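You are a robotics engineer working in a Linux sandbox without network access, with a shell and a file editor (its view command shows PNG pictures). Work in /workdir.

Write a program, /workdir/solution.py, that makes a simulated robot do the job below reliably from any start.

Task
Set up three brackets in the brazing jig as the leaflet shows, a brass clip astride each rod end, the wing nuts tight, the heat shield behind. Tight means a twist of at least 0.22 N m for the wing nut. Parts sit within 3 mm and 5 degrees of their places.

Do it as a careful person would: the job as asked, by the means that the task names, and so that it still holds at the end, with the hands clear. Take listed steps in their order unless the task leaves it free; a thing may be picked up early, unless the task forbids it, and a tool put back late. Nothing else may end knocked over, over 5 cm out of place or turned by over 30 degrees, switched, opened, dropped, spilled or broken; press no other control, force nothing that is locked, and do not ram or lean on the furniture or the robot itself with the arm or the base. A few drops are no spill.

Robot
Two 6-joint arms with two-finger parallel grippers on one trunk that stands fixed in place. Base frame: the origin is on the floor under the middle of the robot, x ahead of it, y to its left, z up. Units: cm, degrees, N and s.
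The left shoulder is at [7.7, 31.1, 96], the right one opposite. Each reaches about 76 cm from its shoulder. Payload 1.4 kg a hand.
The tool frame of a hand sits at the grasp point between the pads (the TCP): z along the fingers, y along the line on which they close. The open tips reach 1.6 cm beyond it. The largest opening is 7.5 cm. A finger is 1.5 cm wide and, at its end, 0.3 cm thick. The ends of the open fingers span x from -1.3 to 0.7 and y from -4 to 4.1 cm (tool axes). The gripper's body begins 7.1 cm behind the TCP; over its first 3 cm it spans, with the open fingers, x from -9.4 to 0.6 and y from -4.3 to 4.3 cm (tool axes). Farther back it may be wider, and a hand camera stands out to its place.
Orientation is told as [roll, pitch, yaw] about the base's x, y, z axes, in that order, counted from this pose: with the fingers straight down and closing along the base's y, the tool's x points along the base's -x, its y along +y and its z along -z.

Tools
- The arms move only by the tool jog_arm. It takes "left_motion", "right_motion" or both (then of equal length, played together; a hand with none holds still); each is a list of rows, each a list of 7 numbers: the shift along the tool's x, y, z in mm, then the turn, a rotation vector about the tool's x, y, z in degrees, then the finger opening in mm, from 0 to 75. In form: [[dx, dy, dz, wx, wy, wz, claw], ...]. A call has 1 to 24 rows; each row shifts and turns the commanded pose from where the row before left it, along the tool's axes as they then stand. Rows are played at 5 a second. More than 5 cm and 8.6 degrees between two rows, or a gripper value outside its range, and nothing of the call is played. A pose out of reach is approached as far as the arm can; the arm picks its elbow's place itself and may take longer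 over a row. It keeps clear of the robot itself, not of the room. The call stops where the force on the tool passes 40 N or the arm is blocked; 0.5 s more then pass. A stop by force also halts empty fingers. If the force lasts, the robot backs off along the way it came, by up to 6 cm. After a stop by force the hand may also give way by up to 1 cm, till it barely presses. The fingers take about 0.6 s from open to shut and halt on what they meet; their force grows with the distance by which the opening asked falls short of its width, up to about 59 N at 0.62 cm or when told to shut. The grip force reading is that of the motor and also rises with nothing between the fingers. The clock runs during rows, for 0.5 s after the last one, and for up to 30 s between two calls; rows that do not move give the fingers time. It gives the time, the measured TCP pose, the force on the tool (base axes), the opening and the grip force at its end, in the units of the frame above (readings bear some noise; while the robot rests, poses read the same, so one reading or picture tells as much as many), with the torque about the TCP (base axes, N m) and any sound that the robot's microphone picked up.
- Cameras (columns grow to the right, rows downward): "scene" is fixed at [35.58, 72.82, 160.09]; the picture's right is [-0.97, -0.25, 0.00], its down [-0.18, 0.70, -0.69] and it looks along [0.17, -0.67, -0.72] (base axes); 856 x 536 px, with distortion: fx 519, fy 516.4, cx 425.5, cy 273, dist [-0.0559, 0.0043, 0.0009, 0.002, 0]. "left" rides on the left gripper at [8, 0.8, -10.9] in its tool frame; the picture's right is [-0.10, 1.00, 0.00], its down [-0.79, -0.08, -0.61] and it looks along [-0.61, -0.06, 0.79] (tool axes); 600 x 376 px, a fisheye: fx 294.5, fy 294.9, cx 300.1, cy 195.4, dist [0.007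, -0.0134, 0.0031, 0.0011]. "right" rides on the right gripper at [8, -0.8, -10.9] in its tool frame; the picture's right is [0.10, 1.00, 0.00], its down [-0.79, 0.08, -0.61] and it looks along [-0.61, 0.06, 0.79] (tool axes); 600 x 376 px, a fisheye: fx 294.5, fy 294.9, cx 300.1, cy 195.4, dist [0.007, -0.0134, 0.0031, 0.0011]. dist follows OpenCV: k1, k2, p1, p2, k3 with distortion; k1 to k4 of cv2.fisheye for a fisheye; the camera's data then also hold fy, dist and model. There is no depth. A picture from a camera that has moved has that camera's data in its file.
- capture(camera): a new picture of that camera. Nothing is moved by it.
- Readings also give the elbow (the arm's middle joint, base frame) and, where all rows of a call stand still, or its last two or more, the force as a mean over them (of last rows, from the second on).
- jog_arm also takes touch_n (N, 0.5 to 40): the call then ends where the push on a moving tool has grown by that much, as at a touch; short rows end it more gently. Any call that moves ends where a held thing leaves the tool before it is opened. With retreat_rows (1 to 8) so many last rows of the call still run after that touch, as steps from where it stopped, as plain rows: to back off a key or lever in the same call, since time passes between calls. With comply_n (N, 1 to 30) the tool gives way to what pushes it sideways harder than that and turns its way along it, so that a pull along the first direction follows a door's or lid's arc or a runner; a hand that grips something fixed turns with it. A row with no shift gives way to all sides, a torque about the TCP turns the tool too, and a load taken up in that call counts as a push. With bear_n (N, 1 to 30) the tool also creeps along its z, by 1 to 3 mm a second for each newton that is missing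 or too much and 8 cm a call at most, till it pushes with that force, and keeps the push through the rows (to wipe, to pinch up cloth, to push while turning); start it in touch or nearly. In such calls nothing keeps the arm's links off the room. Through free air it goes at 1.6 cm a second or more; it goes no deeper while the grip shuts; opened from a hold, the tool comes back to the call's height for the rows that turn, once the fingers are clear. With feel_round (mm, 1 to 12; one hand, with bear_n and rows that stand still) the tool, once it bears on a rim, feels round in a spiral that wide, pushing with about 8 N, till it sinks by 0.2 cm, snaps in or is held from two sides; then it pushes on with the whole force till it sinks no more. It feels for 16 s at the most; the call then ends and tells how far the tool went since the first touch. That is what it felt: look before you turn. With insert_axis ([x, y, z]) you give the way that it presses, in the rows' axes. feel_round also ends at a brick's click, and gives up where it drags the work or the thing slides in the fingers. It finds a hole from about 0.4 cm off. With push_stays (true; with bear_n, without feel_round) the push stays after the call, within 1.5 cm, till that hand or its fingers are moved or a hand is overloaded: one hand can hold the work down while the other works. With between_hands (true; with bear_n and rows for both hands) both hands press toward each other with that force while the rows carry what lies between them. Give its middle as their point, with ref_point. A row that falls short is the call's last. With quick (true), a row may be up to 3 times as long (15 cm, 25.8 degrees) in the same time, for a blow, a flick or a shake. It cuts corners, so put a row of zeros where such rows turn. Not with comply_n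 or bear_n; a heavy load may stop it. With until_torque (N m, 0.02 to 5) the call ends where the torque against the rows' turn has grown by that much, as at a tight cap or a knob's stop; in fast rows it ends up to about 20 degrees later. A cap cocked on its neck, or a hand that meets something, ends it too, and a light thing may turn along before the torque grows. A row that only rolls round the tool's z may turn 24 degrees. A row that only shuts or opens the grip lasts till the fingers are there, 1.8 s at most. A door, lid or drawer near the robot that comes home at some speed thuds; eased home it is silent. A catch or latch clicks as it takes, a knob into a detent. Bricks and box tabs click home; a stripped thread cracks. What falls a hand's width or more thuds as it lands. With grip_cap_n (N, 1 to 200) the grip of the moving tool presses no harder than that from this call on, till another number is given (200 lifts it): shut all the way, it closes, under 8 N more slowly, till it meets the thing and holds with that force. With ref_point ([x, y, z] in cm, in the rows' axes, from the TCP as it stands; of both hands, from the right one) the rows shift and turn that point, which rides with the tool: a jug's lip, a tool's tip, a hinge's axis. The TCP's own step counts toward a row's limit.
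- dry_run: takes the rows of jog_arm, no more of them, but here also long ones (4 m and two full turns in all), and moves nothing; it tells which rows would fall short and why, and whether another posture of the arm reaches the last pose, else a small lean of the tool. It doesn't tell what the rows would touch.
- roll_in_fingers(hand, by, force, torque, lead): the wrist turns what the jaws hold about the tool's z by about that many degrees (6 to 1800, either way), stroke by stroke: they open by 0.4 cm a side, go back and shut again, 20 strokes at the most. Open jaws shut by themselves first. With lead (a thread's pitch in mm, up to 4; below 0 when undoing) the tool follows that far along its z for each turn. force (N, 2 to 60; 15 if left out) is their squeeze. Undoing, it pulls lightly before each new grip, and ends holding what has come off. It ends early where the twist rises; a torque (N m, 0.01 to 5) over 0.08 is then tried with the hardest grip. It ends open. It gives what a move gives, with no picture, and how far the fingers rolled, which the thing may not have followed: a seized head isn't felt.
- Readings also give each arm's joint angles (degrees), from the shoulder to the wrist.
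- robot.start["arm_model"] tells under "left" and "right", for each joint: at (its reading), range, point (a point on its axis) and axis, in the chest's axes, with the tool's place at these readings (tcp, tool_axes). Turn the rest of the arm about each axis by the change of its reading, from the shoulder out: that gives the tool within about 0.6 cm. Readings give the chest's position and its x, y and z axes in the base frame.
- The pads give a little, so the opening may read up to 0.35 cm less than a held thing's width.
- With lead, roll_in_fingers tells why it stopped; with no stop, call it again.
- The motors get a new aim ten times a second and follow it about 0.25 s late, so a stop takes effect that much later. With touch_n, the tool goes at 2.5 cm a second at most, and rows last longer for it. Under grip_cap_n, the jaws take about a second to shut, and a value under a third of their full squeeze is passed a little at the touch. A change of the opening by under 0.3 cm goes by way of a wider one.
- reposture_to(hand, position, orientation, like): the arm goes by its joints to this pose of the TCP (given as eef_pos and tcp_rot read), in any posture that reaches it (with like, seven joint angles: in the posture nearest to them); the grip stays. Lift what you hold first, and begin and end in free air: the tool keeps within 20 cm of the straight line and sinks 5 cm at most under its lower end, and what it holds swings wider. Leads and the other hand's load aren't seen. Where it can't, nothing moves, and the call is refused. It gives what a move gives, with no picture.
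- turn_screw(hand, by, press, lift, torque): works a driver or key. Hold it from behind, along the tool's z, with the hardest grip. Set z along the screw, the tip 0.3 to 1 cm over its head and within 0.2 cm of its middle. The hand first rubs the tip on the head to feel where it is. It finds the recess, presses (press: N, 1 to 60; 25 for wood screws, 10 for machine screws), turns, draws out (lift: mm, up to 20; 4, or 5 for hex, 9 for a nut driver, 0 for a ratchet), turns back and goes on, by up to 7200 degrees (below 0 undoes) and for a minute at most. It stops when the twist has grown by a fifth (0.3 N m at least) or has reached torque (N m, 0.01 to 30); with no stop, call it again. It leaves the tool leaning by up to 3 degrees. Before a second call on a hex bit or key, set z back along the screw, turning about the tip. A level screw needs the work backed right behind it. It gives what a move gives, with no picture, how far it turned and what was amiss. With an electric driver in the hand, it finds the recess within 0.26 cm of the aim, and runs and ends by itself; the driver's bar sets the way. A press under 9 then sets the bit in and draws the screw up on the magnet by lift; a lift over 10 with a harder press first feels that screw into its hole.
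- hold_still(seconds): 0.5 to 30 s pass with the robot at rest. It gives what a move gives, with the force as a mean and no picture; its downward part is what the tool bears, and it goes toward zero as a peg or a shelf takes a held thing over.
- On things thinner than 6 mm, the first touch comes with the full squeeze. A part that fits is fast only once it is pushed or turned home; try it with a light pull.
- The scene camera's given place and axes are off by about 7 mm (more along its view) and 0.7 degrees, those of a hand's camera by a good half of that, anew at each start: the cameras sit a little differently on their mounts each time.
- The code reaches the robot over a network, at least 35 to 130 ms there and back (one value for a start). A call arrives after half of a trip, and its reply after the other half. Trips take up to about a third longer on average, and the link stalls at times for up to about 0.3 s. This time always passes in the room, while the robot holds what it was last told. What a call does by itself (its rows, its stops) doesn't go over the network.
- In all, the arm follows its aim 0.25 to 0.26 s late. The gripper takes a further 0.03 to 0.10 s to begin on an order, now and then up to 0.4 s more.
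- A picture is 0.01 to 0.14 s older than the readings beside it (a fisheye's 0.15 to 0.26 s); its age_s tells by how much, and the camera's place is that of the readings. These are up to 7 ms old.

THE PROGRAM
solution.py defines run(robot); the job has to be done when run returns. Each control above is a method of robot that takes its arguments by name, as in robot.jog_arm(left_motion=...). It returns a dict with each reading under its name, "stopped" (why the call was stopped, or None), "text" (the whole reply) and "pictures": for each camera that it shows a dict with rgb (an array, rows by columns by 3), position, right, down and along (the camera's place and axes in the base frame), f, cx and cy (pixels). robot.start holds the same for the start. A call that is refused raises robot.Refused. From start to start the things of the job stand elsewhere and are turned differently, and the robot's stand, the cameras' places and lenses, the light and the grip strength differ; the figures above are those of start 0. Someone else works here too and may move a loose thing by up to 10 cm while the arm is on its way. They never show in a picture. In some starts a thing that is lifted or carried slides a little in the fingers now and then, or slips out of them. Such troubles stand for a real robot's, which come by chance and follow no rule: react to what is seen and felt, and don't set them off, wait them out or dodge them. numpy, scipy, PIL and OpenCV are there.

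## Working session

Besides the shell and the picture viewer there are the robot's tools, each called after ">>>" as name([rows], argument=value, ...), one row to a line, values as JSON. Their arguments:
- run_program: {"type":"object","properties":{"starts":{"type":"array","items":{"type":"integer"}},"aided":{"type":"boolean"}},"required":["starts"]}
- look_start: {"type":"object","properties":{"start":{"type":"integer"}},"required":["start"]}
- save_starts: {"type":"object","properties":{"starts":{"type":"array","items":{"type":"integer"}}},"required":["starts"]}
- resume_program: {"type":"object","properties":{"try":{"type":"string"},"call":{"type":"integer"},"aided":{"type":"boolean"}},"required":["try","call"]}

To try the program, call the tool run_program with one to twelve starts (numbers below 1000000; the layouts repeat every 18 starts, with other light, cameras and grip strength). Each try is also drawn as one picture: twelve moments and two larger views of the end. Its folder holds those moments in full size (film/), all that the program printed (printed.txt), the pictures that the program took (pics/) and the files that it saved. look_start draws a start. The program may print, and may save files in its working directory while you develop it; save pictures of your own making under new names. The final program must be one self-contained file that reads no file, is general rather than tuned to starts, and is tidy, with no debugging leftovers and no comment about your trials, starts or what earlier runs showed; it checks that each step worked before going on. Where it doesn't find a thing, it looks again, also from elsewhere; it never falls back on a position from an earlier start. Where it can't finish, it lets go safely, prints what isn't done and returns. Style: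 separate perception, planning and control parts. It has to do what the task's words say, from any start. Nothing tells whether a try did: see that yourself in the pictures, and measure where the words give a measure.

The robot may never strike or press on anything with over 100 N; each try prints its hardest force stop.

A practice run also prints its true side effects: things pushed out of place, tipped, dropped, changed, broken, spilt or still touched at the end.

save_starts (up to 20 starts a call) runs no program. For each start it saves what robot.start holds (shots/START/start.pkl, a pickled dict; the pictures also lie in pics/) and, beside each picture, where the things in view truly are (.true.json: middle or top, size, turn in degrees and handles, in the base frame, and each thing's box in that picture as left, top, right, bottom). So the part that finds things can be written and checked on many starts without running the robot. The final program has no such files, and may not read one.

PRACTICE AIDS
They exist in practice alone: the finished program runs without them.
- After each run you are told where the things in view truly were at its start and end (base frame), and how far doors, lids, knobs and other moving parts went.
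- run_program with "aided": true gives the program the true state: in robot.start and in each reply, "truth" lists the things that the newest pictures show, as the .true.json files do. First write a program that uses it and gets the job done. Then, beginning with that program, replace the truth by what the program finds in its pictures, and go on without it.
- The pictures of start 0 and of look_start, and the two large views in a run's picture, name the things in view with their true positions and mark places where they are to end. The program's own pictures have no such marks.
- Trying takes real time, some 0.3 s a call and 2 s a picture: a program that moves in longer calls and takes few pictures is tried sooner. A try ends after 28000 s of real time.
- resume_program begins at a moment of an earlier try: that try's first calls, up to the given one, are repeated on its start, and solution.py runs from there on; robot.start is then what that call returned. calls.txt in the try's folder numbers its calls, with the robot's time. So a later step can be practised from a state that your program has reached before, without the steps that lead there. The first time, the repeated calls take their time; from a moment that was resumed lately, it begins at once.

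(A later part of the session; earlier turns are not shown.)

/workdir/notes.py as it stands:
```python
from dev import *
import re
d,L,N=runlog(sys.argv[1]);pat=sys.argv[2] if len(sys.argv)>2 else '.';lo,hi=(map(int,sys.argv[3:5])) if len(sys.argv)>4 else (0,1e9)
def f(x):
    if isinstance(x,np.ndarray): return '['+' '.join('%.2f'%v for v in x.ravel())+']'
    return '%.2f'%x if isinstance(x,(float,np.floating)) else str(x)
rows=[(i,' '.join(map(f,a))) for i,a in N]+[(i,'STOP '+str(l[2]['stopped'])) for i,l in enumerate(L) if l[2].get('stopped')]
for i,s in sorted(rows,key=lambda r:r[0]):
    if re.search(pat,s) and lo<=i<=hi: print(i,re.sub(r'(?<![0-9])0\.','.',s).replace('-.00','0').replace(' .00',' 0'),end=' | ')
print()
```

```bash
cd /workdir; echo == 243; python3 notes.py 044_start243 '^(leg|trouble|amiss|STOP|sits|slide|saved)' | tr '|' '\n' | cut -c1-130 | sed -n '/leg clip 0/,$p' | head -90; echo == 238;  python3 notes.py 044_start238 '^(leg|trouble|amiss|STOP|board|saved|tow|handle)' | tr '|' '\n' | cut -c1-130 | tail -50; echo == 241; python3 notes.py 044_start241 '^(trouble|STOP|board|handle|drag|recover)' | tr '|' '\n' | cut -c1-130 | tail -50
```

```text
== 243
 219 leg clip 0 right 10.85 [40.51 19.46 75.31] 55.05 1.00 
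 244 slide .12 .13 
 247 slide -.16 0 
 250 slide .25 .15 
 257 sits clip [.09 -.04 0 .20 -.01 1.66] 
 257 saved 257 
 257 leg clip 1 left 8.83 [48.02 19.52 75.31] 49.89 1.00 
 285 slide 0 .01 
 289 sits clip [-.02 -.02 0 .09 -.07 -.62] 
 289 saved 289 
 289 leg clip 2 left 8.57 [40.60 24.32 75.31] 30.07 1.00 
 313 slide -.19 -.05 
 316 slide .07 -.05 
 320 sits clip [.04 -.07 0 .16 .10 .05] 
 320 saved 320 
 320 leg clip 3 left 8.48 [48.15 24.22 75.31] 19.90 1.00 
 348 trouble a clip is held awkwardly 
 348 leg clip 3 left 8.48 [48.14 24.23 75.46] 22.28 1.00 
 375 slide .29 .16 
 378 slide .33 .18 
 381 slide .34 .19 
 389 sits clip [.26 -.09 0 .35 .09 -.30] 
 393 sits clip [.28 -.15 .03 -2.72 -2.00 .30] 
 393 trouble a clip does not sit right 
 491 saved 491 
 491 leg clip 4 left 8.47 [55.63 19.34 75.34] 14.96 1.00 
 520 trouble a clip is held awkwardly 
 520 leg clip 4 left 8.47 [55.59 19.30 75.39] 15.24 1.00 
 544 slide .11 .11 
 548 sits clip [.05 -.03 0 .31 .18 .26] 
 548 saved 548 
 548 leg clip 5 left 8.47 [55.66 24.14 75.33] 15.24 1.00 
 573 slide -.10 .07 
 577 sits clip [-.16 -.02 0 .07 .01 -.11] 
 580 sits clip [.06 -.05 .01 .22 .03 .47] 
 580 sits clip [-.13 -.04 0 .18 -.01 .14] 
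 583 sits clip [.04 -.02 0 .08 0 .16] 
 588 sits clip [.08 .03 0 -.10 -.02 -.42] 
 588 sits clip [-.01 -.01 0 -.01 -.06 -.62] 
 588 amiss [] 
 588 saved 588 
 588 leg strap 0 right 6.37 [44.44 -35.36 75.61] 36.53 6.38 
 619 sits strap [.05 -.01 .02 .05 -.03 .09] 
 619 saved 619 
 623 leg strap 2 right 6.33 [36.71 -54.94 74.69] 27.10 6.38 
 656 sits strap [0 -.06 0 .03 .16 .94] 
 656 saved 656 
 656 leg nut 0 right 6.73 [36.55 -31.31 75.93] 40.20 1.70 
 688 sits nut [0 -.01 .06 -.02 .24 3.67] 
 688 saved 688 
 756 STOP stopped in row 7 (left hand): the torque grew by the amount asked; the commanded pose is now the measured one 
 758 STOP stopped in row 4 (left hand): the torque grew by the amount asked; the commanded pose is now the measured one 
 766 sits strap [.08 -.01 .01 -.07 .01 .11] 
 766 saved 766 
 766 leg nut 2 right 6.66 [37.01 -38.81 75.91] 24.93 1.70 
 798 sits nut [0 -.03 .08 -.03 .29 4.14] 
 798 saved 798 
 865 STOP stopped in row 5 (right hand): the torque grew by the amount asked; the commanded pose is now the measured one 
 867 STOP stopped in row 14 (right hand): the torque grew by the amount asked; the commanded pose is now the measured one 
 882 STOP stopped in row 5 (right hand): the held thing left the tool; the commanded pose is now the measured one 
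 889 STOP stopped in row 5 (right hand): the held thing left the tool; the commanded pose is now the measured one 
 902 STOP stopped in row 5 (right hand): the held thing left the tool; the commanded pose is now the measured one 
 915 STOP stopped in row 5 (right hand): the held thing left the tool; the commanded pose is now the measured one 
 926 trouble forced a nut would not come loose 
 932 STOP stopped in row 6 (right hand): the torque grew by the amount asked; the commanded pose is now the measured one 
 934 STOP stopped in row 16 (right hand): the held thing left the tool; the commanded pose is now the measured one 
 940 STOP stopped in row 5 (right hand): the torque grew by the amount asked; the commanded pose is now the measured one 
 942 STOP stopped in row 4 (right hand): the torque grew by the amount asked; the commanded pose is now the measured one 
 950 sits strap [.04 -.04 0 -.01 .13 .93] 
 955 sits strap [.06 -.06 .02 -.01 0 .13] 
 955 sits clip [.05 -.04 0 .17 -.01 -.40] 
 955 sits clip [-.11 -.03 0 .12 -.01 .02] 
 958 sits clip [.01 -.03 .01 .10 .03 .50] 
 963 sits clip [.06 .03 0 -.03 -.04 -.26] 
 963 sits clip [-.03 .02 0 -.16 -.04 -.09] 
 963 sits strap [.04 -.04 0 .03 .14 .87] 
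 963 amiss [] 
 963 saved 963 
 1000 saved 1000 
 1027 saved 1027 
 1045 saved 1045 
 1048 sits rod [.01 .02 0 0 0 -.78] 
 1048 sits strap [.04 -.05 .01 -.02 .01 .29] 
 1048 sits sheet [-.03 -.01 0 -.01 -.02 .49] 
 1048 sits clip [.04 -.03 0 .15 .05 .10] 
 1048 sits clip [-.19 -.03 0 .06 -.07 .03] 
 1051 sits rod [.01 -.02 0 .05 -.02 -.15] 
 1051 sits sheet [0 .01 0 .03 -.02 .57] 
 1051 sits clip [.03 -.09 .05 -.20 .03 .71] 
 1056 sits rod [-.04 .01 0 -.01 .02 -1.23] 
== 238
 279 leg clip 0 right 10.63 [41.33 17.08 75.31] 54.97 1.00 
 311 saved 311 
 311 leg clip 1 right 11.18 [48.88 16.75 75.31] 55.02 1.00 
 342 saved 342 
 342 leg clip 2 left 8.93 [41.62 21.84 75.31] 50.03 1.00 
 371 saved 371 
 371 leg clip 3 left 8.71 [49.19 21.53 75.31] 40.12 1.00 
 402 trouble a clip is held awkwardly 
 402 leg clip 3 left 8.71 [49.39 21.47 75.52] 42.74 1.00 
 442 trouble a clip does not sit right 
 442 leg clip 3 right 10.47 [50.88 -8.19 82.62] 14.99 1.00 
 473 saved 473 
 473 leg clip 4 left 8.52 [56.46 16.17 75.31] 24.92 1.00 
 505 saved 505 
 505 leg clip 5 left 8.48 [56.76 20.94 75.31] 19.88 1.00 
 554 trouble a clip is held awkwardly 
 554 leg clip 5 left 8.52 [56.79 20.95 75.42] 12.17 1.00 
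 607 amiss [] 
 607 saved 607 
 607 leg strap 0 right 6.37 [50.50 -47.76 75.57] 34.85 6.38 
 639 saved 639 
 639 leg strap 1 right 6.40 [50.06 -42.83 75.58] 20.92 6.38 
 675 saved 675 
 694 handle 7.01 [-.05 -.10 -.05 .15 .01 .36] 
 707 board [44.65 -42.84 74.88] -1.46 
 707 tow [.66 .78 2.76] [-.02 0 1.41] [-2.59 -9.66 0] 
 728 tow down [-.30 .34 1.93] 
 745 tow [.52 .83 2.79] [-.02 0 1.40] [-2.26 -8.45 0] 
 753 tow down [-.15 -.05 1.11] 
 766 tow [.58 .10 3.01] [-.01 0 1.42] [-5.00 -8.66 0] 
 773 tow down [.07 -.02 .92] 
 785 leg strap 2 right 6.37 [65.14 -42.27 74.69] 36.48 6.38 
 819 handle 6.97 [.08 -.02 -.74 .28 .69 -.10] 
 832 board [55.16 -43.08 74.88] -1.28 
 832 saved 832 
 832 leg nut 0 right 6.79 [42.48 -50.30 75.93] 45.04 1.70 
 835 trouble a nut is not where it was seen 
 930 saved 930 
 1012 saved 1012 
 1105 amiss [] 
 1105 saved 1105 
 1112 handle 2.57 [.05 .07 -.06 -.18 .06 .07] 
 1124 board [39.44 25.75 74.89] -3.60 
 1142 saved 1142 
 1166 saved 1166 
 1171 saved 1171 
 1182 amiss [] 
 1189 handle 2.57 [.04 .09 -.02 -.07 .04 .27] 
 1201 board [54.72 25.00 74.89] -4.14 
 
== 241
 794 drag 9.58 .60 [9.58 -.52 .48] 
 800 board [54.28 -38.26 74.86] 1.46 
 804 trouble a nut lies otherwise than it seemed 
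 807 trouble a nut lies otherwise than it seemed 
 830 recover stopped in row 2 (right hand): the force on the tool passed  
 830 STOP stopped in row 2 (right hand): the force on the tool passed its limit at 40 N (the readings are from after the stop); th
 974 recover stopped in row 12 (left hand): the torque grew by the amount 
 974 STOP stopped in row 12 (left hand): the torque grew by the amount asked; the commanded pose is now the measured one 
 976 recover stopped in row 1 (left hand): the torque grew by the amount  
 976 STOP stopped in row 1 (left hand): the torque grew by the amount asked; the commanded pose is now the measured one 
 1138 recover stopped in row 9 (right hand): the torque grew by the amount 
 1138 STOP stopped in row 9 (right hand): the torque grew by the amount asked; the commanded pose is now the measured one 
 1144 recover stopped in row 4 (right hand): the torque grew by the amount 
 1144 STOP stopped in row 4 (right hand): the torque grew by the amount asked; the commanded pose is now the measured one 
 1146 recover stopped in row 3 (right hand): the torque grew by the amount 
 1146 STOP stopped in row 3 (right hand): the torque grew by the amount asked; the commanded pose is now the measured one 
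 1203 recover stopped in row 9 (right hand): the torque grew by the amount 
 1203 STOP stopped in row 9 (right hand): the torque grew by the amount asked; the commanded pose is now the measured one 
 1205 recover stopped in row 4 (right hand): the torque grew by the amount 
 1205 STOP stopped in row 4 (right hand): the torque grew by the amount asked; the commanded pose is now the measured one 
 1253 recover stopped in row 11 (right hand): the torque grew by the amoun 
 1253 STOP stopped in row 11 (right hand): the torque grew by the amount asked; the commanded pose is now the measured one 
 1259 recover stopped in row 4 (right hand): the torque grew by the amount 
 1259 STOP stopped in row 4 (right hand): the torque grew by the amount asked; the commanded pose is now the measured one 
 1261 recover stopped in row 4 (right hand): the torque grew by the amount 
 1261 STOP stopped in row 4 (right hand): the torque grew by the amount asked; the commanded pose is now the measured one 
 1361 recover stopped in row 13 (right hand): the torque grew by the amoun 
 1361 STOP stopped in row 13 (right hand): the torque grew by the amount asked; the commanded pose is now the measured one 
 1370 recover stopped in row 2 (right hand): the torque grew by the amount 
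 1370 STOP stopped in row 2 (right hand): the torque grew by the amount asked; the commanded pose is now the measured one 
 1372 recover stopped in row 12 (right hand): the torque grew by the amoun 
 1372 STOP stopped in row 12 (right hand): the torque grew by the amount asked; the commanded pose is now the measured one 
 1400 handle 2.57 [.02 .03 0 -.12 .17 .22] 
 1401 drag .94 1.57 [-.94 .18 -.05] 
 1402 drag 2.84 1.61 [-2.84 .15 -.08] 
 1403 drag 5.64 1.72 [-5.64 .24 -.11] 
 1404 drag 8.62 1.73 [-8.62 .22 -.12] 
 1405 drag 11.68 1.68 [-11.68 .28 -.12] 
 1406 drag 13.21 1.50 [-13.21 .15 -.13] 
 1412 board [39.71 30.88 74.89] 1.95 
 1474 handle 2.57 [.06 .01 -.01 -.03 .19 .29] 
 1475 drag 1.70 .73 [1.70 .04 .19] 
 1476 drag 4.62 .49 [4.62 -.10 .06] 
 1477 drag 7.76 .33 [7.76 -.12 .02] 
 1478 drag 10.71 .39 [10.71 -.19 0] 
 1479 drag 13.64 .46 [13.64 -.23 .06] 
 1480 drag 16.63 .48 [16.62 -.26 .07] 
 1481 drag 17.69 .39 [17.69 -.20 .06] 
 1487 board [57.55 30.68 74.89] 1.05 
 
```

```bash
cd /workdir; cat src/f_planning.py
```

```text
# =============================================================================
# Planning: where the parts belong, how to hold them and which way to go
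# =============================================================================

def seats(kind):
    """The places of a kind of part in the jig's frame, the farthest from its board first."""
    if kind == "shield":
        return [flat_pose(FORK_X, 0, 0)]
    spots = {"sheet": [(-6.19, -0.07, 0.77)], "rod": [(-0.11, 0, 0.98)], "strap": [(0, 0, 1.19)], "nut": [(0, 0, 2.57)],
             "clip": [(-4.98, -2.42, 0.98), (-4.98, 2.42, 0.98)]}[kind]
    stations = STATIONS[::-1] if kind in ("sheet", "clip") else STATIONS
    return [flat_pose(x, station + y, z) for station in stations for x, y, z in spots]


STATION_NAMES = dict(zip(("the left bracket", "the middle bracket", "the right bracket"), STATIONS))


def station_of(seat):
    return min(STATION_NAMES, key=lambda name: abs(STATION_NAMES[name] - seat[1, 3]))


def landing(kind, index):
    """Where a part is put down: a nut on the start of its thread, a strap turned against the drag of its nut."""
    return seats(kind)[index] @ flat_pose(0, 0, THREAD * (kind == "nut"), 1.5 * (kind == "strap"))


# Two opposite faces of a part: their normal, distance, extent along the part and in height, how far
# above the part's bottom the finger tips may end, and what is lost by choosing them.
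Pinch = collections.namedtuple("Pinch", "axis width along heights depths cost")
PINCHES = {
    "sheet": [Pinch(X, 4.82, (-3.1, 4.9), (0, 0.2), (-0.45, 0.02), 0)],
    "rod": [Pinch(Y, 5.44, (-5.8, 3.1), (0.25, 0.35), (-0.35, 0.05), 0)],
    "clip": [Pinch(Y, 1.0, (-0.6, 0.6), (0, 0.7), (0.12,), 0), Pinch(X, 1.2, (-0.5, 0.5), (0, 0.82), (0.12,), 1.0)],
    "strap": [Pinch(Y, 6.38, (-1, 1), (0, 1.38), (0.25,), 0),
              Pinch(X, 2.0, (-3.19, 3.19), (0.39, 1.38), (0.25, 0.6), 0.3)],
    "nut": [Pinch(Y, 1.7, (-0.02, 0.02), (0, 1.03), (0.15,), 0), Pinch(X, 3.82, (-0.19, 0.19), (1.19, 1.76), (0.7,), 1.5)],
}
SPARE = 0.55
Grasp = collections.namedtuple("Grasp", "tool width cost")


def hand_points():
    """Points on a finger, and on the palm and the camera with its stalk."""
    edges = FINGERS[1].samples[0]
    cells = np.round(edges / np.where(edges[:, 2:] > 0.3, 0.28, 0.9)).astype(int)
    back = np.linspace([(-0.79, 0.06, 1.6), (-0.79, 0.3, 1.6)], [(-9.4, 0.06, -7.1), (-9.4, 3.0, -7.1)], 9)[1:]
    finger = np.r_[FINGERS[1].pieces[0][3], edges[np.unique(cells, axis=0, return_index=True)[1]], *back]
    palm = np.r_[box(np.linspace(-9.4, 0.9, 6), np.linspace(-4.6, 4.6, 5), (-6.8,)), box((-9.4, 0.9), (-6, 0, 6), (-10, -14))]
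    camera = np.array([8.6, 0.0, -11.7]) + grid((1, 1, 1), 1) * (1.1, 1.9, 1.1) @ rot(Y, 38)
    return finger, np.r_[palm, camera, box((2, 4, 6), (0,), (-11.5,)), box((-7.5, -1.3), (-3.2, 3.2), (-17, -20))]


FINGER_POINTS, BODY_POINTS = hand_points()


def finger_points(openings):
    """Points on both fingers for one opening or many."""
    points = FINGER_POINTS + np.asarray(openings)[..., None, None] / 2 * Y
    return np.concatenate([points, points * (1, -1, 1)], -2)


def carry_all(tools, points):
    return points @ tools[:, :3, :3].transpose(0, 2, 1) + tools[:, None, :3, 3]


def grasps_of(kind, up=Z):
    """Ways to hold a part that lies with the given direction of its own frame up."""
    shape, found = SHAPES[kind], []
    for pinch, sign in itertools.product(PINCHES[kind], (1, -1)):
        if abs(pinch.axis @ up) > 0.3:
            continue
        upward = unit(up - pinch.axis * (pinch.axis @ up))
        axes = np.array([np.cross(sign * pinch.axis, upward), sign * pinch.axis, upward]).T
        spans = box(np.linspace(*pinch.along, 2 + round(np.ptp(pinch.along) / 0.08)), (0,), np.linspace(*pinch.heights, 9))
        face = (spans[:, :1] * (X + Y - pinch.axis) + spans[:, 2:] * Z) @ axes
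        bottom, middle = (shape.corners @ upward).min(), shape.middle @ axes[:, 0]
        ahead = np.arange(face[:, 0].min() - 0.6, face[:, 0].max() + 0.6, 0.1)
        for tilt, depth in itertools.product(range(-20, 56, 5), pinch.depths):
            pad = PAD @ leaning(0, tilt).T
            lowest = pad[pad[:, 2].argmin()]
            places = box(ahead, (0,), (bottom + depth,)) - lowest
            cover = np.clip(pad_inset((face - places[:, None]) @ leaning(0, tilt)) / 0.25, 0, 1) + 1e-9
            centre = cover @ face / cover.sum(1)[:, None]
            width = np.sqrt((cover * ((face - centre[:, None]) ** 2).sum(2)).sum(1) / cover.sum(1))
            firm = np.minimum(width, 0.45) * cover.max(1) + 1e-6
            costs = pinch.cost + (0.15 + 0.07 * np.abs(centre[:, 0] - middle)) / firm + 0.3 * ((tilt - 25) / 30) ** 2
            bins = np.round((centre[:, 0] - middle) / 1.2)
            for index in (np.where(bins == which, costs, np.inf).argmin() for which in np.unique(bins)):
                if costs[index] < 8:
                    found.append(Grasp(pose(axes @ places[index], axes @ leaning(0, tilt)), pinch.width, costs[index]))
    return found


def opening_for(width):
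    return np.minimum(np.asarray(width) + 2 * SPARE, 7.5)


def tool_costs(hand, terrain, tools, widths, openings, margin=1.2):
    """How awkward each tool pose is for an arm that comes from above; infinite where it cannot be.

    The palm keeps a margin; with hardly any margin, the fingers may also graze a corner of the jig.
    """
    room = hand.readings_for(tools)[1]
    costs = np.full(len(tools), np.inf)
    near = np.flatnonzero((room > 2) & (tools[:, 2, 2] < -0.5))
    for rows in np.array_split(near, 1 + len(near) // 2000):
        above = tools[rows].copy()
        above[:, 2, 3] += 2.5
        spare = np.minimum(room[rows], hand.readings_for(above)[1] + 2)
        body = carry_all(tools[rows], BODY_POINTS)
        clear = (body[..., 2] - terrain.at(body, margin)).min(1)
        good = (spare > 2) & (clear > margin / 3) & (body[..., 0].min(1) > NEAREST)
        rows, spare, clear = rows[good], spare[good], clear[good]
        fingers = carry_all(tools[rows], np.concatenate([finger_points(widths[rows]), finger_points(openings[rows])], 1))
        tight, loose = ((fingers[..., 2] - terrain.at(fingers, gap)).min(1) for gap in (0.1, 0.4))
        corners = (terrain.corners - tools[rows, None, :3, 3]) @ tools[rows, :3, :3]
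        gap = finger_gaps(corners, openings[rows, None]).min(1)
        cost = 2.0 * (loose < 0) + 4.0 * np.maximum(1 - spare / 14, 0) ** 2 + np.maximum(1.4 - clear, 0)
        costs[rows] = np.where((tight < 0) | (gap < (0.5 if margin > 0.2 else -0.7)), np.inf, cost + 4.0 * np.maximum(1.2 - gap, 0))
    return costs


def repeat_costs(world, tools):
    """What it costs to try tool poses like those that have failed."""
    return sum(2.0 * (np.abs(tools - failed)[:, :3] < (0.15, 0.15, 0.15, 1.0)).all((1, 2)) for failed in world.failed_tools)


def slants(kind):
    """Turns (about the upright, then about the hand's way ahead) by which a hand may be off square at a part."""
    skews, rolls = {"sheet": ((10, 20, 30), ()), "strap": ((10, 20, 30, 40), (8, 15, 22, 29))}.get(kind, ((), ()))
    return list(itertools.product([0, *skews, *-np.array(skews)], [0, *rolls, *-np.array(rolls)]))


def slanted(tools, skew, roll):
    """Tool poses after such a turn about their finger tips."""
    rolls = Rotation.from_rotvec(roll * unit(np.cross(tools[:, :3, 1], Z)), degrees=True).as_matrix()
    out = tools.copy()
    out[:, :3, :3] = rot(Z, skew) @ rolls @ tools[:, :3, :3]
    out[:, :3, 3] += (tools - out)[:, :3, :3] @ PAD[0]
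    return out


def is_rolled(thing, tool):
    """Whether one finger is lower than the other beside a part that lies level."""
    return abs(tool[2, 1]) > 0.17 and np.abs(thing.pose[2, :3]).max() > 0.995 and thing.kind == "strap"


def lies_behind(world, thing):
    """Whether a part lies on the table beyond the jig and the boards, where the hand has little room."""
    return thing.centre[0] > world.jig.pose[0, 3] + 10 and carry(thing.pose, thing.shape.corners)[:, 2].min() < TABLE + 0.4


Leg = collections.namedtuple("Leg", "side grasp tool opening goal cost")


class Carrier:
    """Finds how to bring a part to its seat, if need be by way of other spots and the other arm."""

    LEG_COST = 6.0
    FIRST_TWIST = 80

    def __init__(self, world, thing):
        self.world, self.thing = world, thing
        self.terrain = world.terrain(without=[thing])

    def rests(self):
        """Poses in which the part can be put down meanwhile, upright, the way it lies, or half way between."""
        world, thing, kind = self.world, self.thing, self.thing.kind
        if kind in ("sheet", "rod"):
            taken = [other.seat for other in world.all(kind)]
            return [world.jig.pose @ seat for index, seat in enumerate(seats(kind)) if index not in taken]
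        spots = [carry(world.jig.pose, box((-1.5, 1.5), (-5.75, 5.75, -15.3, 15.3), (0,)))]
        spots += [carry(board.pose, box((-9, -5, -1, 3), (-8, 0, 8), (0,))) for board in world.all("sheet board", "rod board")]
        lying = max(attitudes_of(kind), key=lambda attitude: attitude[2] @ thing.pose[2, :3])
        found = []
        sideways = [attitude for attitude in attitudes_of(kind) if 45 < tilt_of(attitude) < 135 < tilt_of(lying)]
        for attitude in [UPRIGHT, *sideways] + [lying] * bool(tilt_of(lying) > 45):
            corners = thing.shape.corners @ attitude.T
            low, high = corners.min(0), corners.max(0)
            footprint = box(*np.linspace(low - 0.5, high + 0.5, 9).T[:2], (0,))
            for spot, yaw in itertools.product(np.concatenate(spots), range(0, 360, 20)):
                ground = flat_pose(*spot, yaw)
                if np.abs(self.terrain.at(carry(ground, footprint), 0.3) - spot[2]).max() < 0.15:
                    found.append(ground @ pose(-low[2] * Z, attitude))
        return found

    def costs(self, hand, goals, rests, grasps):
        """For each pose of the part and each grasp, the cost of the hand being there; a nut must also be twisted."""
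        tools = np.array(goals + rests)[:, None] @ np.array([grasp.tool for grasp in grasps])
        widths = np.tile([grasp.width for grasp in grasps], len(tools))
        costs = tool_costs(hand, self.terrain, tools.reshape(-1, 4, 4), widths, opening_for(widths)).reshape(len(tools), -1)
        if self.thing.kind == "nut":
            turns = [np.roll(costs[:len(goals)], step, 0) for step in range(self.FIRST_TWIST // 10 + 1)]
            costs[:len(goals)] = np.max(turns, 0)
        return costs

    def picks(self, grasps):
        """Slant by slant, the tool poses in which the part can be taken as it lies, with their openings and costs.

        A rolled hand has its lower finger on the table, and needs both finger tips well beside the part.
        """
        thing = self.thing
        square, widths = thing.pose @ np.array([grasp.tool for grasp in grasps]), np.array([grasp.width for grasp in grasps])
        bottom = carry(thing.pose, thing.shape.corners)[:, 2].min()
        for skew, roll in slants(thing.kind):
            tools, slope = slanted(square, skew, roll), abs(math.tan(math.radians(skew)))
            spans = widths * math.hypot(1, slope) + (2.0 if thing.kind == "strap" else 1.0) * slope
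            good = (np.abs(square[:, 2, 1]) < 0.3) & (spans < 7.2)
            if roll:
                tools[:, 2, 3] += bottom + 0.15 - carry_all(tools, finger_points(opening_for(spans)))[..., 2].min(1)
                tips = carry_all(inverse(thing.pose) @ tools, PAD[0] + np.array([Y, -Y]))
                good &= np.abs(tips[..., 1]).max(1) < 3.0
            cost = (skew != 0) + (skew / 15) ** 2 + (roll != 0) + (roll / 13) ** 2 + repeat_costs(self.world, tools)
            yield tools, widths, opening_for(spans), np.where(good, cost, np.inf)

    def pick_costs(self, hand, grasps):
        """For each grasp the least cost of taking the part, with the tool's pose and opening for that."""
        options, margin = [], 0.5 if lies_behind(self.world, self.thing) else 1.2
        for tools, widths, openings, costs in self.picks(grasps):
            options.append((costs + tool_costs(hand, self.terrain, tools, widths, openings, margin), tools, openings))
            if self.thing.kind == "strap" and options[0][0].min() < 1:
                break
        costs, tools, openings = (np.array(column) for column in zip(*options))
        best = costs.argmin(0), np.arange(len(grasps))
        return costs[best], tools[best], openings[best]

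    def plan(self, seat, relays):
        """The first leg of the cheapest way to a seat, or None. A part that is held stays in that grasp."""
        thing, hands = self.thing, self.world.hands
        grasps = grasps_of(thing.kind)
        if tilt_of(thing.pose) > 15:
            grasps = grasps + grasps_of(thing.kind, thing.pose[2, :3])
        goals, rests = like_poses(thing.kind, seat), self.rests() if relays else []
        poses, to_go = goals + rests, np.r_[np.zeros(len(goals)), np.full(len(rests), np.inf)]
        own = np.array([grasp.cost for grasp in grasps]) + self.LEG_COST
        there = np.array([self.costs(hand, goals, rests, grasps) for hand in hands.values()])
        for _ in range(2):
            onward = (there + to_go[:, None]).min(1) + own
            to_go = np.minimum(to_go, (there + onward[:, None]).min((0, 2)))
        legs = []
        for (side, hand), costs in zip(hands.items(), there):
            if thing.parent is hand.tool:
                grasp = Grasp(inverse(thing.local), hand.opening, 0.0)
                totals = self.costs(hand, goals, rests, [grasp])[:, 0] + to_go + self.LEG_COST
                legs.append(Leg(side, grasp, hand.tool.pose, hand.opening, poses[totals.argmin()], totals.min()))
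            elif not self.world.is_held(thing):
                picks, tools, openings = self.pick_costs(hand, grasps)
                totals = costs + to_go[:, None] + own + picks
                goal, grasp = np.unravel_index(totals.argmin(), totals.shape)
                legs.append(Leg(side, grasps[grasp], tools[grasp], openings[grasp], poses[goal], totals.min()))
        best = min(legs, key=lambda leg: leg.cost)
        return best if np.isfinite(best.cost) else None

    def straight(self, seat):
        """The leg that goes straight to a seat, unless that is awkward."""
        leg = self.plan(seat, False)
        return leg if leg is not None and leg.cost < 2 * self.LEG_COST else None

    def best(self, seat):
        """The first leg of a good way to a seat."""
        return self.straight(seat) or self.plan(seat, True)


def next_leg(world, kind, seat):
    """The loose part that best goes to a seat, with its first leg; None if there is no way for any.

    What lies on the jig goes first, and what is in doubt or has failed goes last.
    """
    def rank(thing):
        return thing.centre[2] < JIG_TOP, thing.failures // 2, thing.merit < 0.58

    for _, group in itertools.groupby(sorted(world.loose(kind), key=rank), rank):
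        carriers = [Carrier(world, thing) for thing in group]
        for relays in (False, True):
            legs = [(carrier.thing, carrier.best(seat) if relays else carrier.straight(seat)) for carrier in carriers]
            legs = [(thing, leg) for thing, leg in legs if leg is not None]
            if legs:
                return min(legs, key=lambda pair: pair[1].cost + pair[0].centre[0] * (0.4 if kind == "sheet" else 0.02))
    return None


def is_awkward(world, thing, leg):
    """Whether a leg takes a part from behind the jig with the hand askew, at the end of its reach or after failures."""
    askew = angle_between(leg.tool, thing.pose @ leg.grasp.tool) > 12
    stretched = world.hands[leg.side].readings_for(leg.tool)[1] < 5
    return lies_behind(world, thing) and (askew or stretched or thing.failures > 1)


Tow = collections.namedtuple("Tow", "side tool shift")


def plan_tow(world, strap):
    """How the tips of the shut fingers, set in a strap's hole, can draw it out from behind the jig; or None."""
    terrain, outline = world.terrain([strap]), carry(strap.pose, strap.shape.samples[0])
    side = "left" if strap.centre[1] > world.jig.centre[1] else "right"
    hand, sign, steps = world.hands[side], 1 if side == "left" else -1, np.arange(0, 10.1, 1.25)
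    hole = np.r_[strap.centre[:2], outline[:, 2].max()]
    turns = np.array(list(itertools.product(range(-30, 91, 3), range(28, 60, 2), range(-48, 49, 6))))
    tools = np.array([pose(turn=leaning(-sign * azimuth, tilt) @ rot(Z, twist)) for azimuth, tilt, twist in turns])
    tools[:, :3, 3] = hole - tools[:, :3, :3] @ PAD[0]
    shut, found = np.zeros(len(tools)), []
    roomy, tight = (tool_costs(hand, terrain, tools, shut, shut, margin) for margin in (0.7, 0.1))
    costs = np.abs(turns[:, 2]) / 40 + np.minimum(roomy, tight + 2) + repeat_costs(world, tools)
    for index, heading in itertools.product(np.argsort(costs)[:20], range(90, 181, 15)):
        shifts = steps[:, None] * (rot(Z, sign * heading) @ X)
        way = np.array([shifted(tools[index], shift) for shift in shifts])
        free = np.isfinite(tool_costs(hand, terrain, way, 0 * steps, 0 * steps, 0.1))
        free[1:] &= (terrain.at(outline + shifts[1:, None], 0.3) < TABLE + 0.1).all(1)
        count = np.r_[free, False].argmin()
        if count > 2:
            cost = costs[index] - 0.5 * steps[count - 1] + abs(heading - 135) / 45
            found.append((cost, Tow(side, tools[index], shifts[count - 1])))
    return min(found, key=lambda pair: pair[0])[1] if found and abs(strap.pose[2, 2]) > 0.95 else None


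Sweep = collections.namedtuple("Sweep", "side tilt first last")
NUT_OPENING = 6.0


def nut_grip(foot, azimuth, tilt):
    """The tool's pose when it holds a nut by the hub; foot is the middle of the nut's underside."""
    axes, slope = leaning(azimuth, tilt), math.tan(math.radians(tilt))
    return pose(foot + 0.45 * Z - min(0.25 * (1 / slope - slope), 0.6) * rot(Z, azimuth) @ X - axes @ PAD[0], axes)


def best_sweep(world, nut, foot):
    """The arm, its tilt and the azimuths between which it can turn a nut clockwise farthest."""
    terrain, azimuths, found = world.terrain([nut]), np.arange(150, -151, -5), []
    for (side, hand), tilt in itertools.product(world.hands.items(), range(15, 60, 5)):
        tools = np.array([nut_grip(foot, azimuth, tilt) for azimuth in azimuths])
        costs = tool_costs(hand, terrain, tools, np.full(len(tools), 1.7), np.full(len(tools), NUT_OPENING))
        room = np.minimum(hand.readings_for(tools)[1], 20) * np.isfinite(costs)
        for first, count in itertools.product(range(len(tools)), range(13, 30)):
            least = room[first:first + count].min()
            if first + count <= len(tools) and least > 3:
                merit = 2.5 * count - 30 * (count < 22) - tilt / 2 + least
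                found.append((merit, Sweep(side, tilt, azimuths[first], azimuths[first + count - 1])))
    return max(found)[1] if found else None


SQUARE_REACH = 55.5


def board_shift(world, board, ahead):
    """How far to draw a board for a square grip on what lies some way ahead of its middle.

    The middle stays well on the table.
    """
    nearest = max(SQUARE_REACH - ahead, world.jig.pose[0, 3] + TABLE_EDGE + 4.5)
    return min(nearest - board.pose[0, 3], 0.0) * X


Handle = collections.namedtuple("Handle", "tool opening width")


def handles(kind, drawing):
    """Ways to slide a board, in its own frame: by pinching a rib of some width, or by pushing on a long one."""
    if kind == "sheet board":
        for x, y, azimuth, tilt in itertools.product(PEDESTALS, (3.6, 5.0, 6.5), (90, -90), range(-10, 40, 10)):
            pad = PAD @ leaning(azimuth, tilt).T
            yield Handle(pose((x, y, 0.2) - pad[pad[:, 2].argmin()], leaning(azimuth, tilt)), 5.0, 2.48)
    else:
        for y, tilt in itertools.product((0, -2, 2), range(5, 46 if drawing else 36, 5)):
            angle = math.radians(tilt)
            x = 3.4 + 0.85 * math.tan(angle) if drawing else 1.57 - 1.37 * math.cos(angle)
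            yield Handle(pose((x, y, 0.12) - leaning(0, tilt) @ PAD[0], leaning(0, tilt)), 7.0, None)


def best_handle(world, hand, board, shift):
    """A free place at which a hand can slide a board by a shift; None if there is none."""
    terrain, found = world.terrain(), []
    for handle in handles(board.kind, shift[0] < 0):
        tools = np.array([shifted(board.pose @ handle.tool, share * shift) for share in (0, 0.5, 1)])
        narrowest = handle.width + 0.9 if handle.width else handle.opening
        cost = tool_costs(hand, terrain, tools[:1], np.array([narrowest]), np.array([handle.opening]))[0]
        room, body = hand.readings_for(tools)[1].min(), carry_all(tools, BODY_POINTS)
        if np.isfinite(cost) and room > 4 and (body[..., 2] - terrain.at(body, 1.2)).min() > 0.4:
            x, y, _ = handle.tool[:3, 3]
            found.append((cost + (180 - tilt_of(handle.tool)) / 15 + abs(y) / 3 - min(room, 20) / 5 - x / 10, handle))
    return min(found, key=lambda pair: pair[0])[1] if found else None


SHIELD_TOP = 7.6
SHIELD_END = 11.5
# By its lean, where the middle of the shield's underside comes to rest in the forks: ahead of its seat and above it.
FORK_RESTS = np.array([(0, 0, 0), (5, 0.09, 0.05), (10, 0.1, 1.08), (20, 0.13, 1.61), (30, 0.19, 1.84), (45, 0.48, 2.09)])


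def shield_grip(along, slant, side):
    """The tool's pose in the shield's frame when it holds the top edge."""
    axes = rot(X, slant) @ leaning(90 * side, 0)
    pad = PAD @ axes.T
    return pose((0, along, SHIELD_TOP - 1.8) - pad[pad[:, 2].argmin()] * (0, 1, 1), axes)


def leaned(where, lean, height=0.0):
    """A pose with its top turned toward the robot, about a point at some height of its own."""
    return turned(where, rot(where[:3, 1], -lean), carry(where, height * Z))


def in_forks(lean):
    """The shield's pose on the jig when it has been let down into the forks at a lean."""
    ahead, height = (np.interp(lean, FORK_RESTS[:, 0], column) for column in FORK_RESTS.T[1:])
    return leaned(flat_pose(FORK_X + ahead, 0, height), lean)


def one_end_in_forks(lean, end):
    """As in_forks, but only one end is down, and the other is still above the wall of its fork."""
    level = in_forks(lean)
    lift = fork_entry(lean) - 0.24
    return turned(level, rot(X, -end * math.degrees(lift / (2 * SHIELD_END))), carry(level, end * SHIELD_END * Y))


def fork_entry(lean):
    """How far above its rest in the forks the shield first meets them."""
    return 2.74 - carry(in_forks(lean), SHAPES["shield"].corners)[:, 2].min()


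def cocked(end):
    """The shield's pose on the jig when it stands in the forks with one end on top of the wall."""
    return turned(flat_pose(FORK_X, 0.3 * end, 0), rot(X, 4.9 * end), np.array([FORK_X, (0.3 - SHIELD_END) * end, 0]))


def end_push(world, shield, end):
    """An arm and the pose in which its shut fingers touch an end face of the shield; None if there is none."""
    terrain, points, found = world.terrain([shield]), finger_points(0.0), []
    spot, outward = carry(shield.pose, (0, end * SHIELD_END, 2.0)), end * world.jig.pose[:3, 1]
    for (side, hand), azimuth, tilt in itertools.product(world.hands.items(), range(-60, 61, 10), range(10, 65, 5)):
        tool = pose(spot - leaning(azimuth, tilt) @ PAD[:2].mean(0), leaning(azimuth, tilt))
        local = carry(inverse(shield.pose) @ tool, points)
        beside = local[np.abs(local[:, 0]) < 0.7]
        lap = (SHIELD_END - end * beside[:, 1]).max()
        tools = np.array([shifted(tool, (lap + way) * outward) for way in (-0.8, 0.8)])
        cost = tool_costs(hand, terrain, tools, np.zeros(2), np.zeros(2)).max()
        found.append((cost + 4 * lap + tilt / 50, side, shifted(tool, lap * outward)))
    cost, side, tool = min(found, key=lambda row: row[0])
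    return (side, tool) if np.isfinite(cost) else None


def near_tip(tool, opening):
    """The corner of the near finger's tip that touches a shield in front of it."""
    tips = carry(tool, PAD[:2] - math.copysign(opening / 2, tool[0, 1]) * Y)
    return tips[tips[:, 0].argmax()]


def righting_tool(grip, lean, opening):
    """The tool's pose on the jig when the tip of the near finger has pushed the shield upright."""
    tool = pose((0, grip[1, 3], 0), rot(Y, -lean) @ grip[:3, :3])
    return shifted(tool, (np.array([FORK_X - 0.45, 0, 6.0]) - near_tip(tool, opening)) * (1, 0, 1))


ShieldPlan = collections.namedtuple("ShieldPlan", "side grip first_lean lean last_lean")
RIGHTING_OPENING = 3.3


def plan_shield(world, shield, room):
    """A grip on the shield, and the leans with which the hand can take it, set it in the forks and right it."""
    jig, terrain, found = world.jig.pose, world.terrain([shield]), []

    def least_lean(hand, leans, tool_at, rise_at=lambda lean: 2.0):
        tools = np.array([[tool_at(lean), shifted(tool_at(lean), rise_at(lean) * Z)] for lean in leans])
        body = carry_all(tools[:, 0], BODY_POINTS)
        good = (hand.readings_for(tools)[1].min(1) > room) & ((body[..., 2] - terrain.at(body, 1.2)).min(1) > 0.4)
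        return leans[good.argmax()] if good.any() else np.inf

    grips = itertools.product((0, 4, -4, 8, -8), range(-30, 31, 15), (1, -1))
    for (side, hand), (along, slant, flip) in itertools.product(world.hands.items(), grips):
        grip = shield_grip(along, slant, flip)
        first = least_lean(hand, range(0, 9, 2), lambda lean: leaned(shield.pose, lean, SHIELD_TOP - 1) @ grip)
        lean = least_lean(hand, [0, 2, 4, *range(12, 49, 2)], lambda lean: jig @ in_forks(lean) @ grip,
                          lambda lean: 1.5 * fork_entry(lean) + 0.7)
        last = least_lean(hand, range(min(lean, 48), 61, 2),
                          lambda lean: jig @ righting_tool(grip, lean, RIGHTING_OPENING))
        cost = lean + 15 * (lean > 4) + last / 2 + 4 * max(first - 4, first / 4) + 1.2 * abs(along) + abs(slant) / 10
        found.append((cost, ShieldPlan(side, grip, first, lean, last)))
    cost, plan = min(found, key=lambda pair: pair[0])
    return plan if np.isfinite(cost) else None


def viewpoint(hand, terrain, target, near, turn=0.0, level=0.0):
    """A tool pose, not lower than a level, from which the camera sees a spot steeply and from about some way off."""
    mount, offset = hand.camera.local, target - hand.base.pose[:3, 3]
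    tools, costs = [], []
    for swing, tilt, off in itertools.product((0, -20, 20, -40, 40), range(-10, 55, 5), (10, 20)):
        axes = leaning(math.degrees(math.atan2(offset[1], offset[0])) + swing, tilt)
        ray = axes @ mount[:3, :3] @ rot(X, off) @ Z
        for way in near + np.arange(0, 25, 2.0):
            tools.append(pose(target - way * ray - axes @ mount[:3, 3], axes))
            costs.append(way / near / math.sqrt(max(-ray[2], 0.1)) + abs(swing - turn) / 60 - off / 50)
    tools = np.array(tools)
    points = carry_all(tools, np.r_[finger_points(7.5), BODY_POINTS])
    clear = (points[..., 2] - np.maximum(terrain.at(points, 2.5) + 2.5, level)).min(1) > 0
    good = clear & (hand.readings_for(tools)[1] > 5) & (points[..., 0].min(1) > NEAREST + 3)
    rays = (tools @ mount)[:, :3, 3] - target
    sight = target + unit(rays)[:, None] * np.arange(3.5, 14, 0.7)[:, None]
    hidden = (sight[..., 2] < terrain.at(sight, 0.8)).any(1) & (target[2] < JIG_TOP - 4)
    return tools[np.where(good, costs + 1.5 * hidden, np.inf).argmin()] if good.any() else None


def above(hand, tool, height):
    """A tool pose some way above another, drawn in as far as keeps the elbow bent: a straight arm sways."""
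    inward = unit((hand.base.pose[:3, 3] - tool[:3, 3]) * (1, 1, 0))
    tools = [shifted(tool, height * (Z + draw * inward)) for draw in np.arange(0, 1.6, 0.25)]
    return next((tool for tool in tools if hand.readings_for(tool)[0][2] > 35), tools[-1])


def raised(hand, joints, level):
    """Joint angles that hold the tool straight above its place at a height, or drawn in if that is too far."""
    tool = hand.tool_at(joints)
    rise = level - tool[2, 3]
    inward = unit((hand.base.pose[:3, 3] - tool[:3, 3]) * (1, 1, 0))
    for draw in (0, 0.15, 0.3, 0.5, 0.8) if rise > 0 else ():
        found, room = hand.readings_for(shifted(tool, rise * (Z + draw * inward)))
        if room > 0:
            return found
    return joints - (0, max(rise, 0) * 1.3, 0, 0, 0, 0)


def route(hand, terrain, start, goal, points):
    """Two poses of the arm between which it can swing from above one place to above another."""
    heights = [hand.tool_at(joints)[2, 3] for joints in (start, goal)]
    for level in np.arange(min(heights), 125, 2.5):
        first, last = (raised(hand, joints, level) for joints in (start, goal))
        count = 2 + round(np.abs(last - first).max() / 3)
        swept = carry_all(np.array([hand.tool_at(joints) for joints in np.linspace(first, last, count)]), points)
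        if (swept[..., 2] - terrain.at(swept, 2.5)).min() > 2.0:
            break
    return first, last
```

```bash
cd /workdir; cat t68.py st.py ov.py | head -90; ls runs/044_start238; python3 notes.py 044_start238 '.' 786 850 | tr '|' '\n' | cut -c1-130 | tail -40;  python3 notes.py 044_start239 '.' 604 625 | tr '|' '\n' | cut -c1-130 | tail -20; python3 notes.py 044_start245 '.' 127 175 | tr '|' '\n' | cut -c1-130 | tail -30
```

```text
from st import *
run='043_start216';d,L,N=runlog(run);job=state(run,39);W=job.world;W.failed_tools=[]
S=pickle.load(open(d+'/snaps.pkl','rb'))
print({s:h.joints.offsets for s,h in W.hands.items()},W.jig.pose[:3,3],[t.centre for t in W.all('sheet')])
for c in (87,90,159,209,250,283):
    i=max(k for k in S if k<=c);print(i,[pose_step(inverse(W.jig.pose)@q) for k,q in S[i][4] if k=='sheet'])
q=[q for k,q in S[87][4] if k=='sheet' and q[2,3]>80][0]
sh=min(W.all('sheet'),key=lambda t:t.centre[0]);sh.attach(W.floor);sh.local=q
C=Carrier(W,sh)
for nm,gr in(('flat',grasps_of('sheet')),('up',grasps_of('sheet',sh.pose[2,:3]))):
  for s,h in W.hands.items():
    c,t,o=C.pick_costs(h,gr);print(nm,s,len(gr),np.sort(c)[:3])
    if not len(gr): continue
    for tools,w,op,cost in C.picks(gr):
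        room=h.readings_for(tools)[1];f=carry_all(tools,np.concatenate([finger_points(w),finger_points(op)],1));cl=(f[...,2]-C.terrain.at(f,.1)).min(1);b=carry_all(tools,BODY_POINTS);bc=(b[...,2]-C.terrain.at(b,1.2)).min(1)
        ok=(room>2)&np.isfinite(cost)&(bc>.4);print('    ',ok.sum(),cl[ok].max() if ok.any() else None,np.isfinite(cost).sum(),room.max().round(1))
for i in range(3): print(i,C.best(W.jig.pose@seats('sheet')[i]) is not None)
from cases import *
import types
G.update(load("a-i"));G["note"]=G["rot"].__globals__["note"]=lambda *a:NOTES.append(a);globals().update({k:v for k,v in G.items() if k[0]!='_'})
def state(run,call):
    class U(pickle.Unpickler):
        def persistent_load(s,p): return G['SHAPES'][p[1]] if p[0]=='shape' else None if p[0]=='robot' else G[p[1]]
    return U(io.BytesIO(pickle.load(open('/workdir/runs/'+run+'/states.pkl','rb'))[call])).load()
"ov.py RUN calls [halfspan] [nolines]: pictures with the belief after them drawn in"
from dev import *
import os
globals().update(load('a-e'))
d,L,N=runlog(sys.argv[1]);r=int(sys.argv[3]) if len(sys.argv)>3 else 130
S=pickle.load(open(d+'/snaps.pkl','rb')) if os.path.exists(d+'/snaps.pkl') and len(sys.argv)<5 else {}
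caps=[i for i,l in enumerate(L) if l[0]=='capture'];calls=[int(x) for x in sys.argv[2].split(',')] if sys.argv[2][0]!='-' else caps[int(sys.argv[2]):]
fs=sorted(glob.glob(d+'/pics/*.png'),key=lambda x:int(x.split('/')[-1].split('_')[0]));fs=fs[len(fs)-len(caps):];ims=[]
Wd=600 if len(calls)<5 else 420
for c in calls:
    i=max(k for k in caps if k<=c);cam=L[i][1]['camera'];p=dict(L[i][2]['pictures'][cam]);p['rgb']=cv2.imread(fs[caps.index(i)])[...,::-1].copy();P=Picture(p);O=[]
    if i in S:
        side,C,T,w,th=S[i];*f,palm=hand_bodies(T,w);O=[Outline(P,C,[(SHAPES[k],q) for k,q in th]+f,[palm])]
    h=min(int(r*.7),188);cy=max(170,h) if h<188 else 188
    im=draw(P,O,Wd/(2*r),(300-r,cy-h,300+r,cy+h));cv2.putText(im,str(i),(5,20),0,.7,(0,255,255),2);ims.append(im)
mont(ims,'v/a.png',2 if len(ims) in(2,4) else min(3,len(ims)))
calls.txt
cases.bin
film
film.png
log.pkl
pics
printed.txt
snaps.pkl
solution.py
states.pkl
 798 fix rod board .14 .10 
 798 held strap .79 [.59 -.01 1.70 .03 -143.84 0] 
 801 fix jig .74 .76 
 801 held strap .84 [.58 -.01 1.71 -.02 -144.27 0] 
 804 fix jig .75 .75 
 804 held strap .86 [.58 -.01 1.72 -.03 -144.22 .04] 
 804 miss [-.03 -.08 3.01] [-.05 -.20 -.19] 
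 805 sink [.01 -.09 2.34] -.06 
 806 sink [.08 -.01 1.78] .02 
 807 sink [.01 -.01 1.08] .02 
 808 sink [-.02 .04 .21] -.15 
 809 sink [-.02 -.04 .04] -.07 
 811 fix jig .76 .77 
 811 held strap .88 [.58 -.01 1.72 -.06 -144.22 .08] 
 811 down [0 -.03 .03 -.02 -.01 -.34] 
 815 fix jig .72 .74 
 815 choose strap .92 .94 .03 
 815 sits strap [.02 -.06 .01 .04 -.15 -.50] 
 818 fix rod board .12 .17 
 819 handle 6.97 [.08 -.02 -.74 .28 .69 -.10] 
 820 drag 1.95 .46 [1.95 -.26 .53] 
 821 drag 5.53 -.24 [5.53 -.21 .32] 
 822 drag 8.66 -.38 [8.66 -.10 .21] 
 823 drag 9.86 .39 [9.86 -.19 .12] 
 824 drag 10.05 .96 [10.05 -.12 .21] 
 825 drag 10.62 .90 [10.62 -.14 .34] 
 832 fix rod board .15 .15 
 832 board [55.16 -43.08 74.88] -1.28 
 832 saved 832 
 832 leg nut 0 right 6.79 [42.48 -50.30 75.93] 45.04 1.70 
 835 fix rod board .17 .28 
 835 other nut .11 .33 139.71 
 835 raised a nut is not where it was seen 
 835 trouble a nut is not where it was seen 
 838 fix rod board .14 .16 
 841 fix rod board .18 .10 
 844 fix rod board .15 .16 
 847 fix rod board .16 .11 
 850 fix rod board .09 .09 
 
605 fix jig .76 .79 
 605 choose clip .83 .84 .02 
 605 sits clip [.11 -.05 0 .09 .08 .26] 
 605 saved 605 
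 609 fix sheet board .91 .92 
 609 other clip .85 .85 .13 
 612 fix sheet board .87 .90 
 615 fix sheet board .82 .82 
 618 fix sheet board .88 .90 
 621 fix sheet board .65 .67 
 
 135 sink [.01 .10 .81] -.10 
 136 sink [.03 -.03 .15] -.15 
 137 sink [.27 -.02 .05] -.07 
 138 grip sheet 4.82 4.75 38.70 [0 .15 -.04 -.51 -.02 10.28] 
 141 fix sheet board .74 .79 
 141 held sheet .86 [-.66 -.01 1.20 127.32 127.11 .19] 
 142 recover stopped in row 10 (left hand): the held thing left the tool; 
 142 STOP stopped in row 10 (left hand): the held thing left the tool; the commanded pose is now the measured one 
 143 raised a sheet slipped out of the fingers 
 143 trouble a sheet slipped out of the fingers 
 146 fix sheet board .86 .87 
 149 fix sheet board .87 .88 
 149 other sheet .69 .69 1.30 
 149 leg sheet 2 left 10.32 [58.28 39.29 75.90] 6.19 4.82 
 152 fix sheet board .80 .81 
 152 other sheet .26 .74 160.54 
 152 raised a sheet lies otherwise than it seemed 
 152 trouble a sheet lies otherwise than it seemed 
 156 fix sheet board .83 .84 
 156 other sheet .77 .95 179.23 
 159 fix sheet board .90 .93 
 162 fix sheet board .86 .87 
 165 fix sheet board .87 .90 
 168 fix sheet board .81 .82 
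 168 other sheet .50 .56 .49 
 171 fix sheet board .78 .82 
 171 wider sheet .41 .54 [.60 .01 -.10 .02 .48 -.05] 
 171 other sheet .54 .56 1.06 
 174 fix jig .92 .94 
 
```

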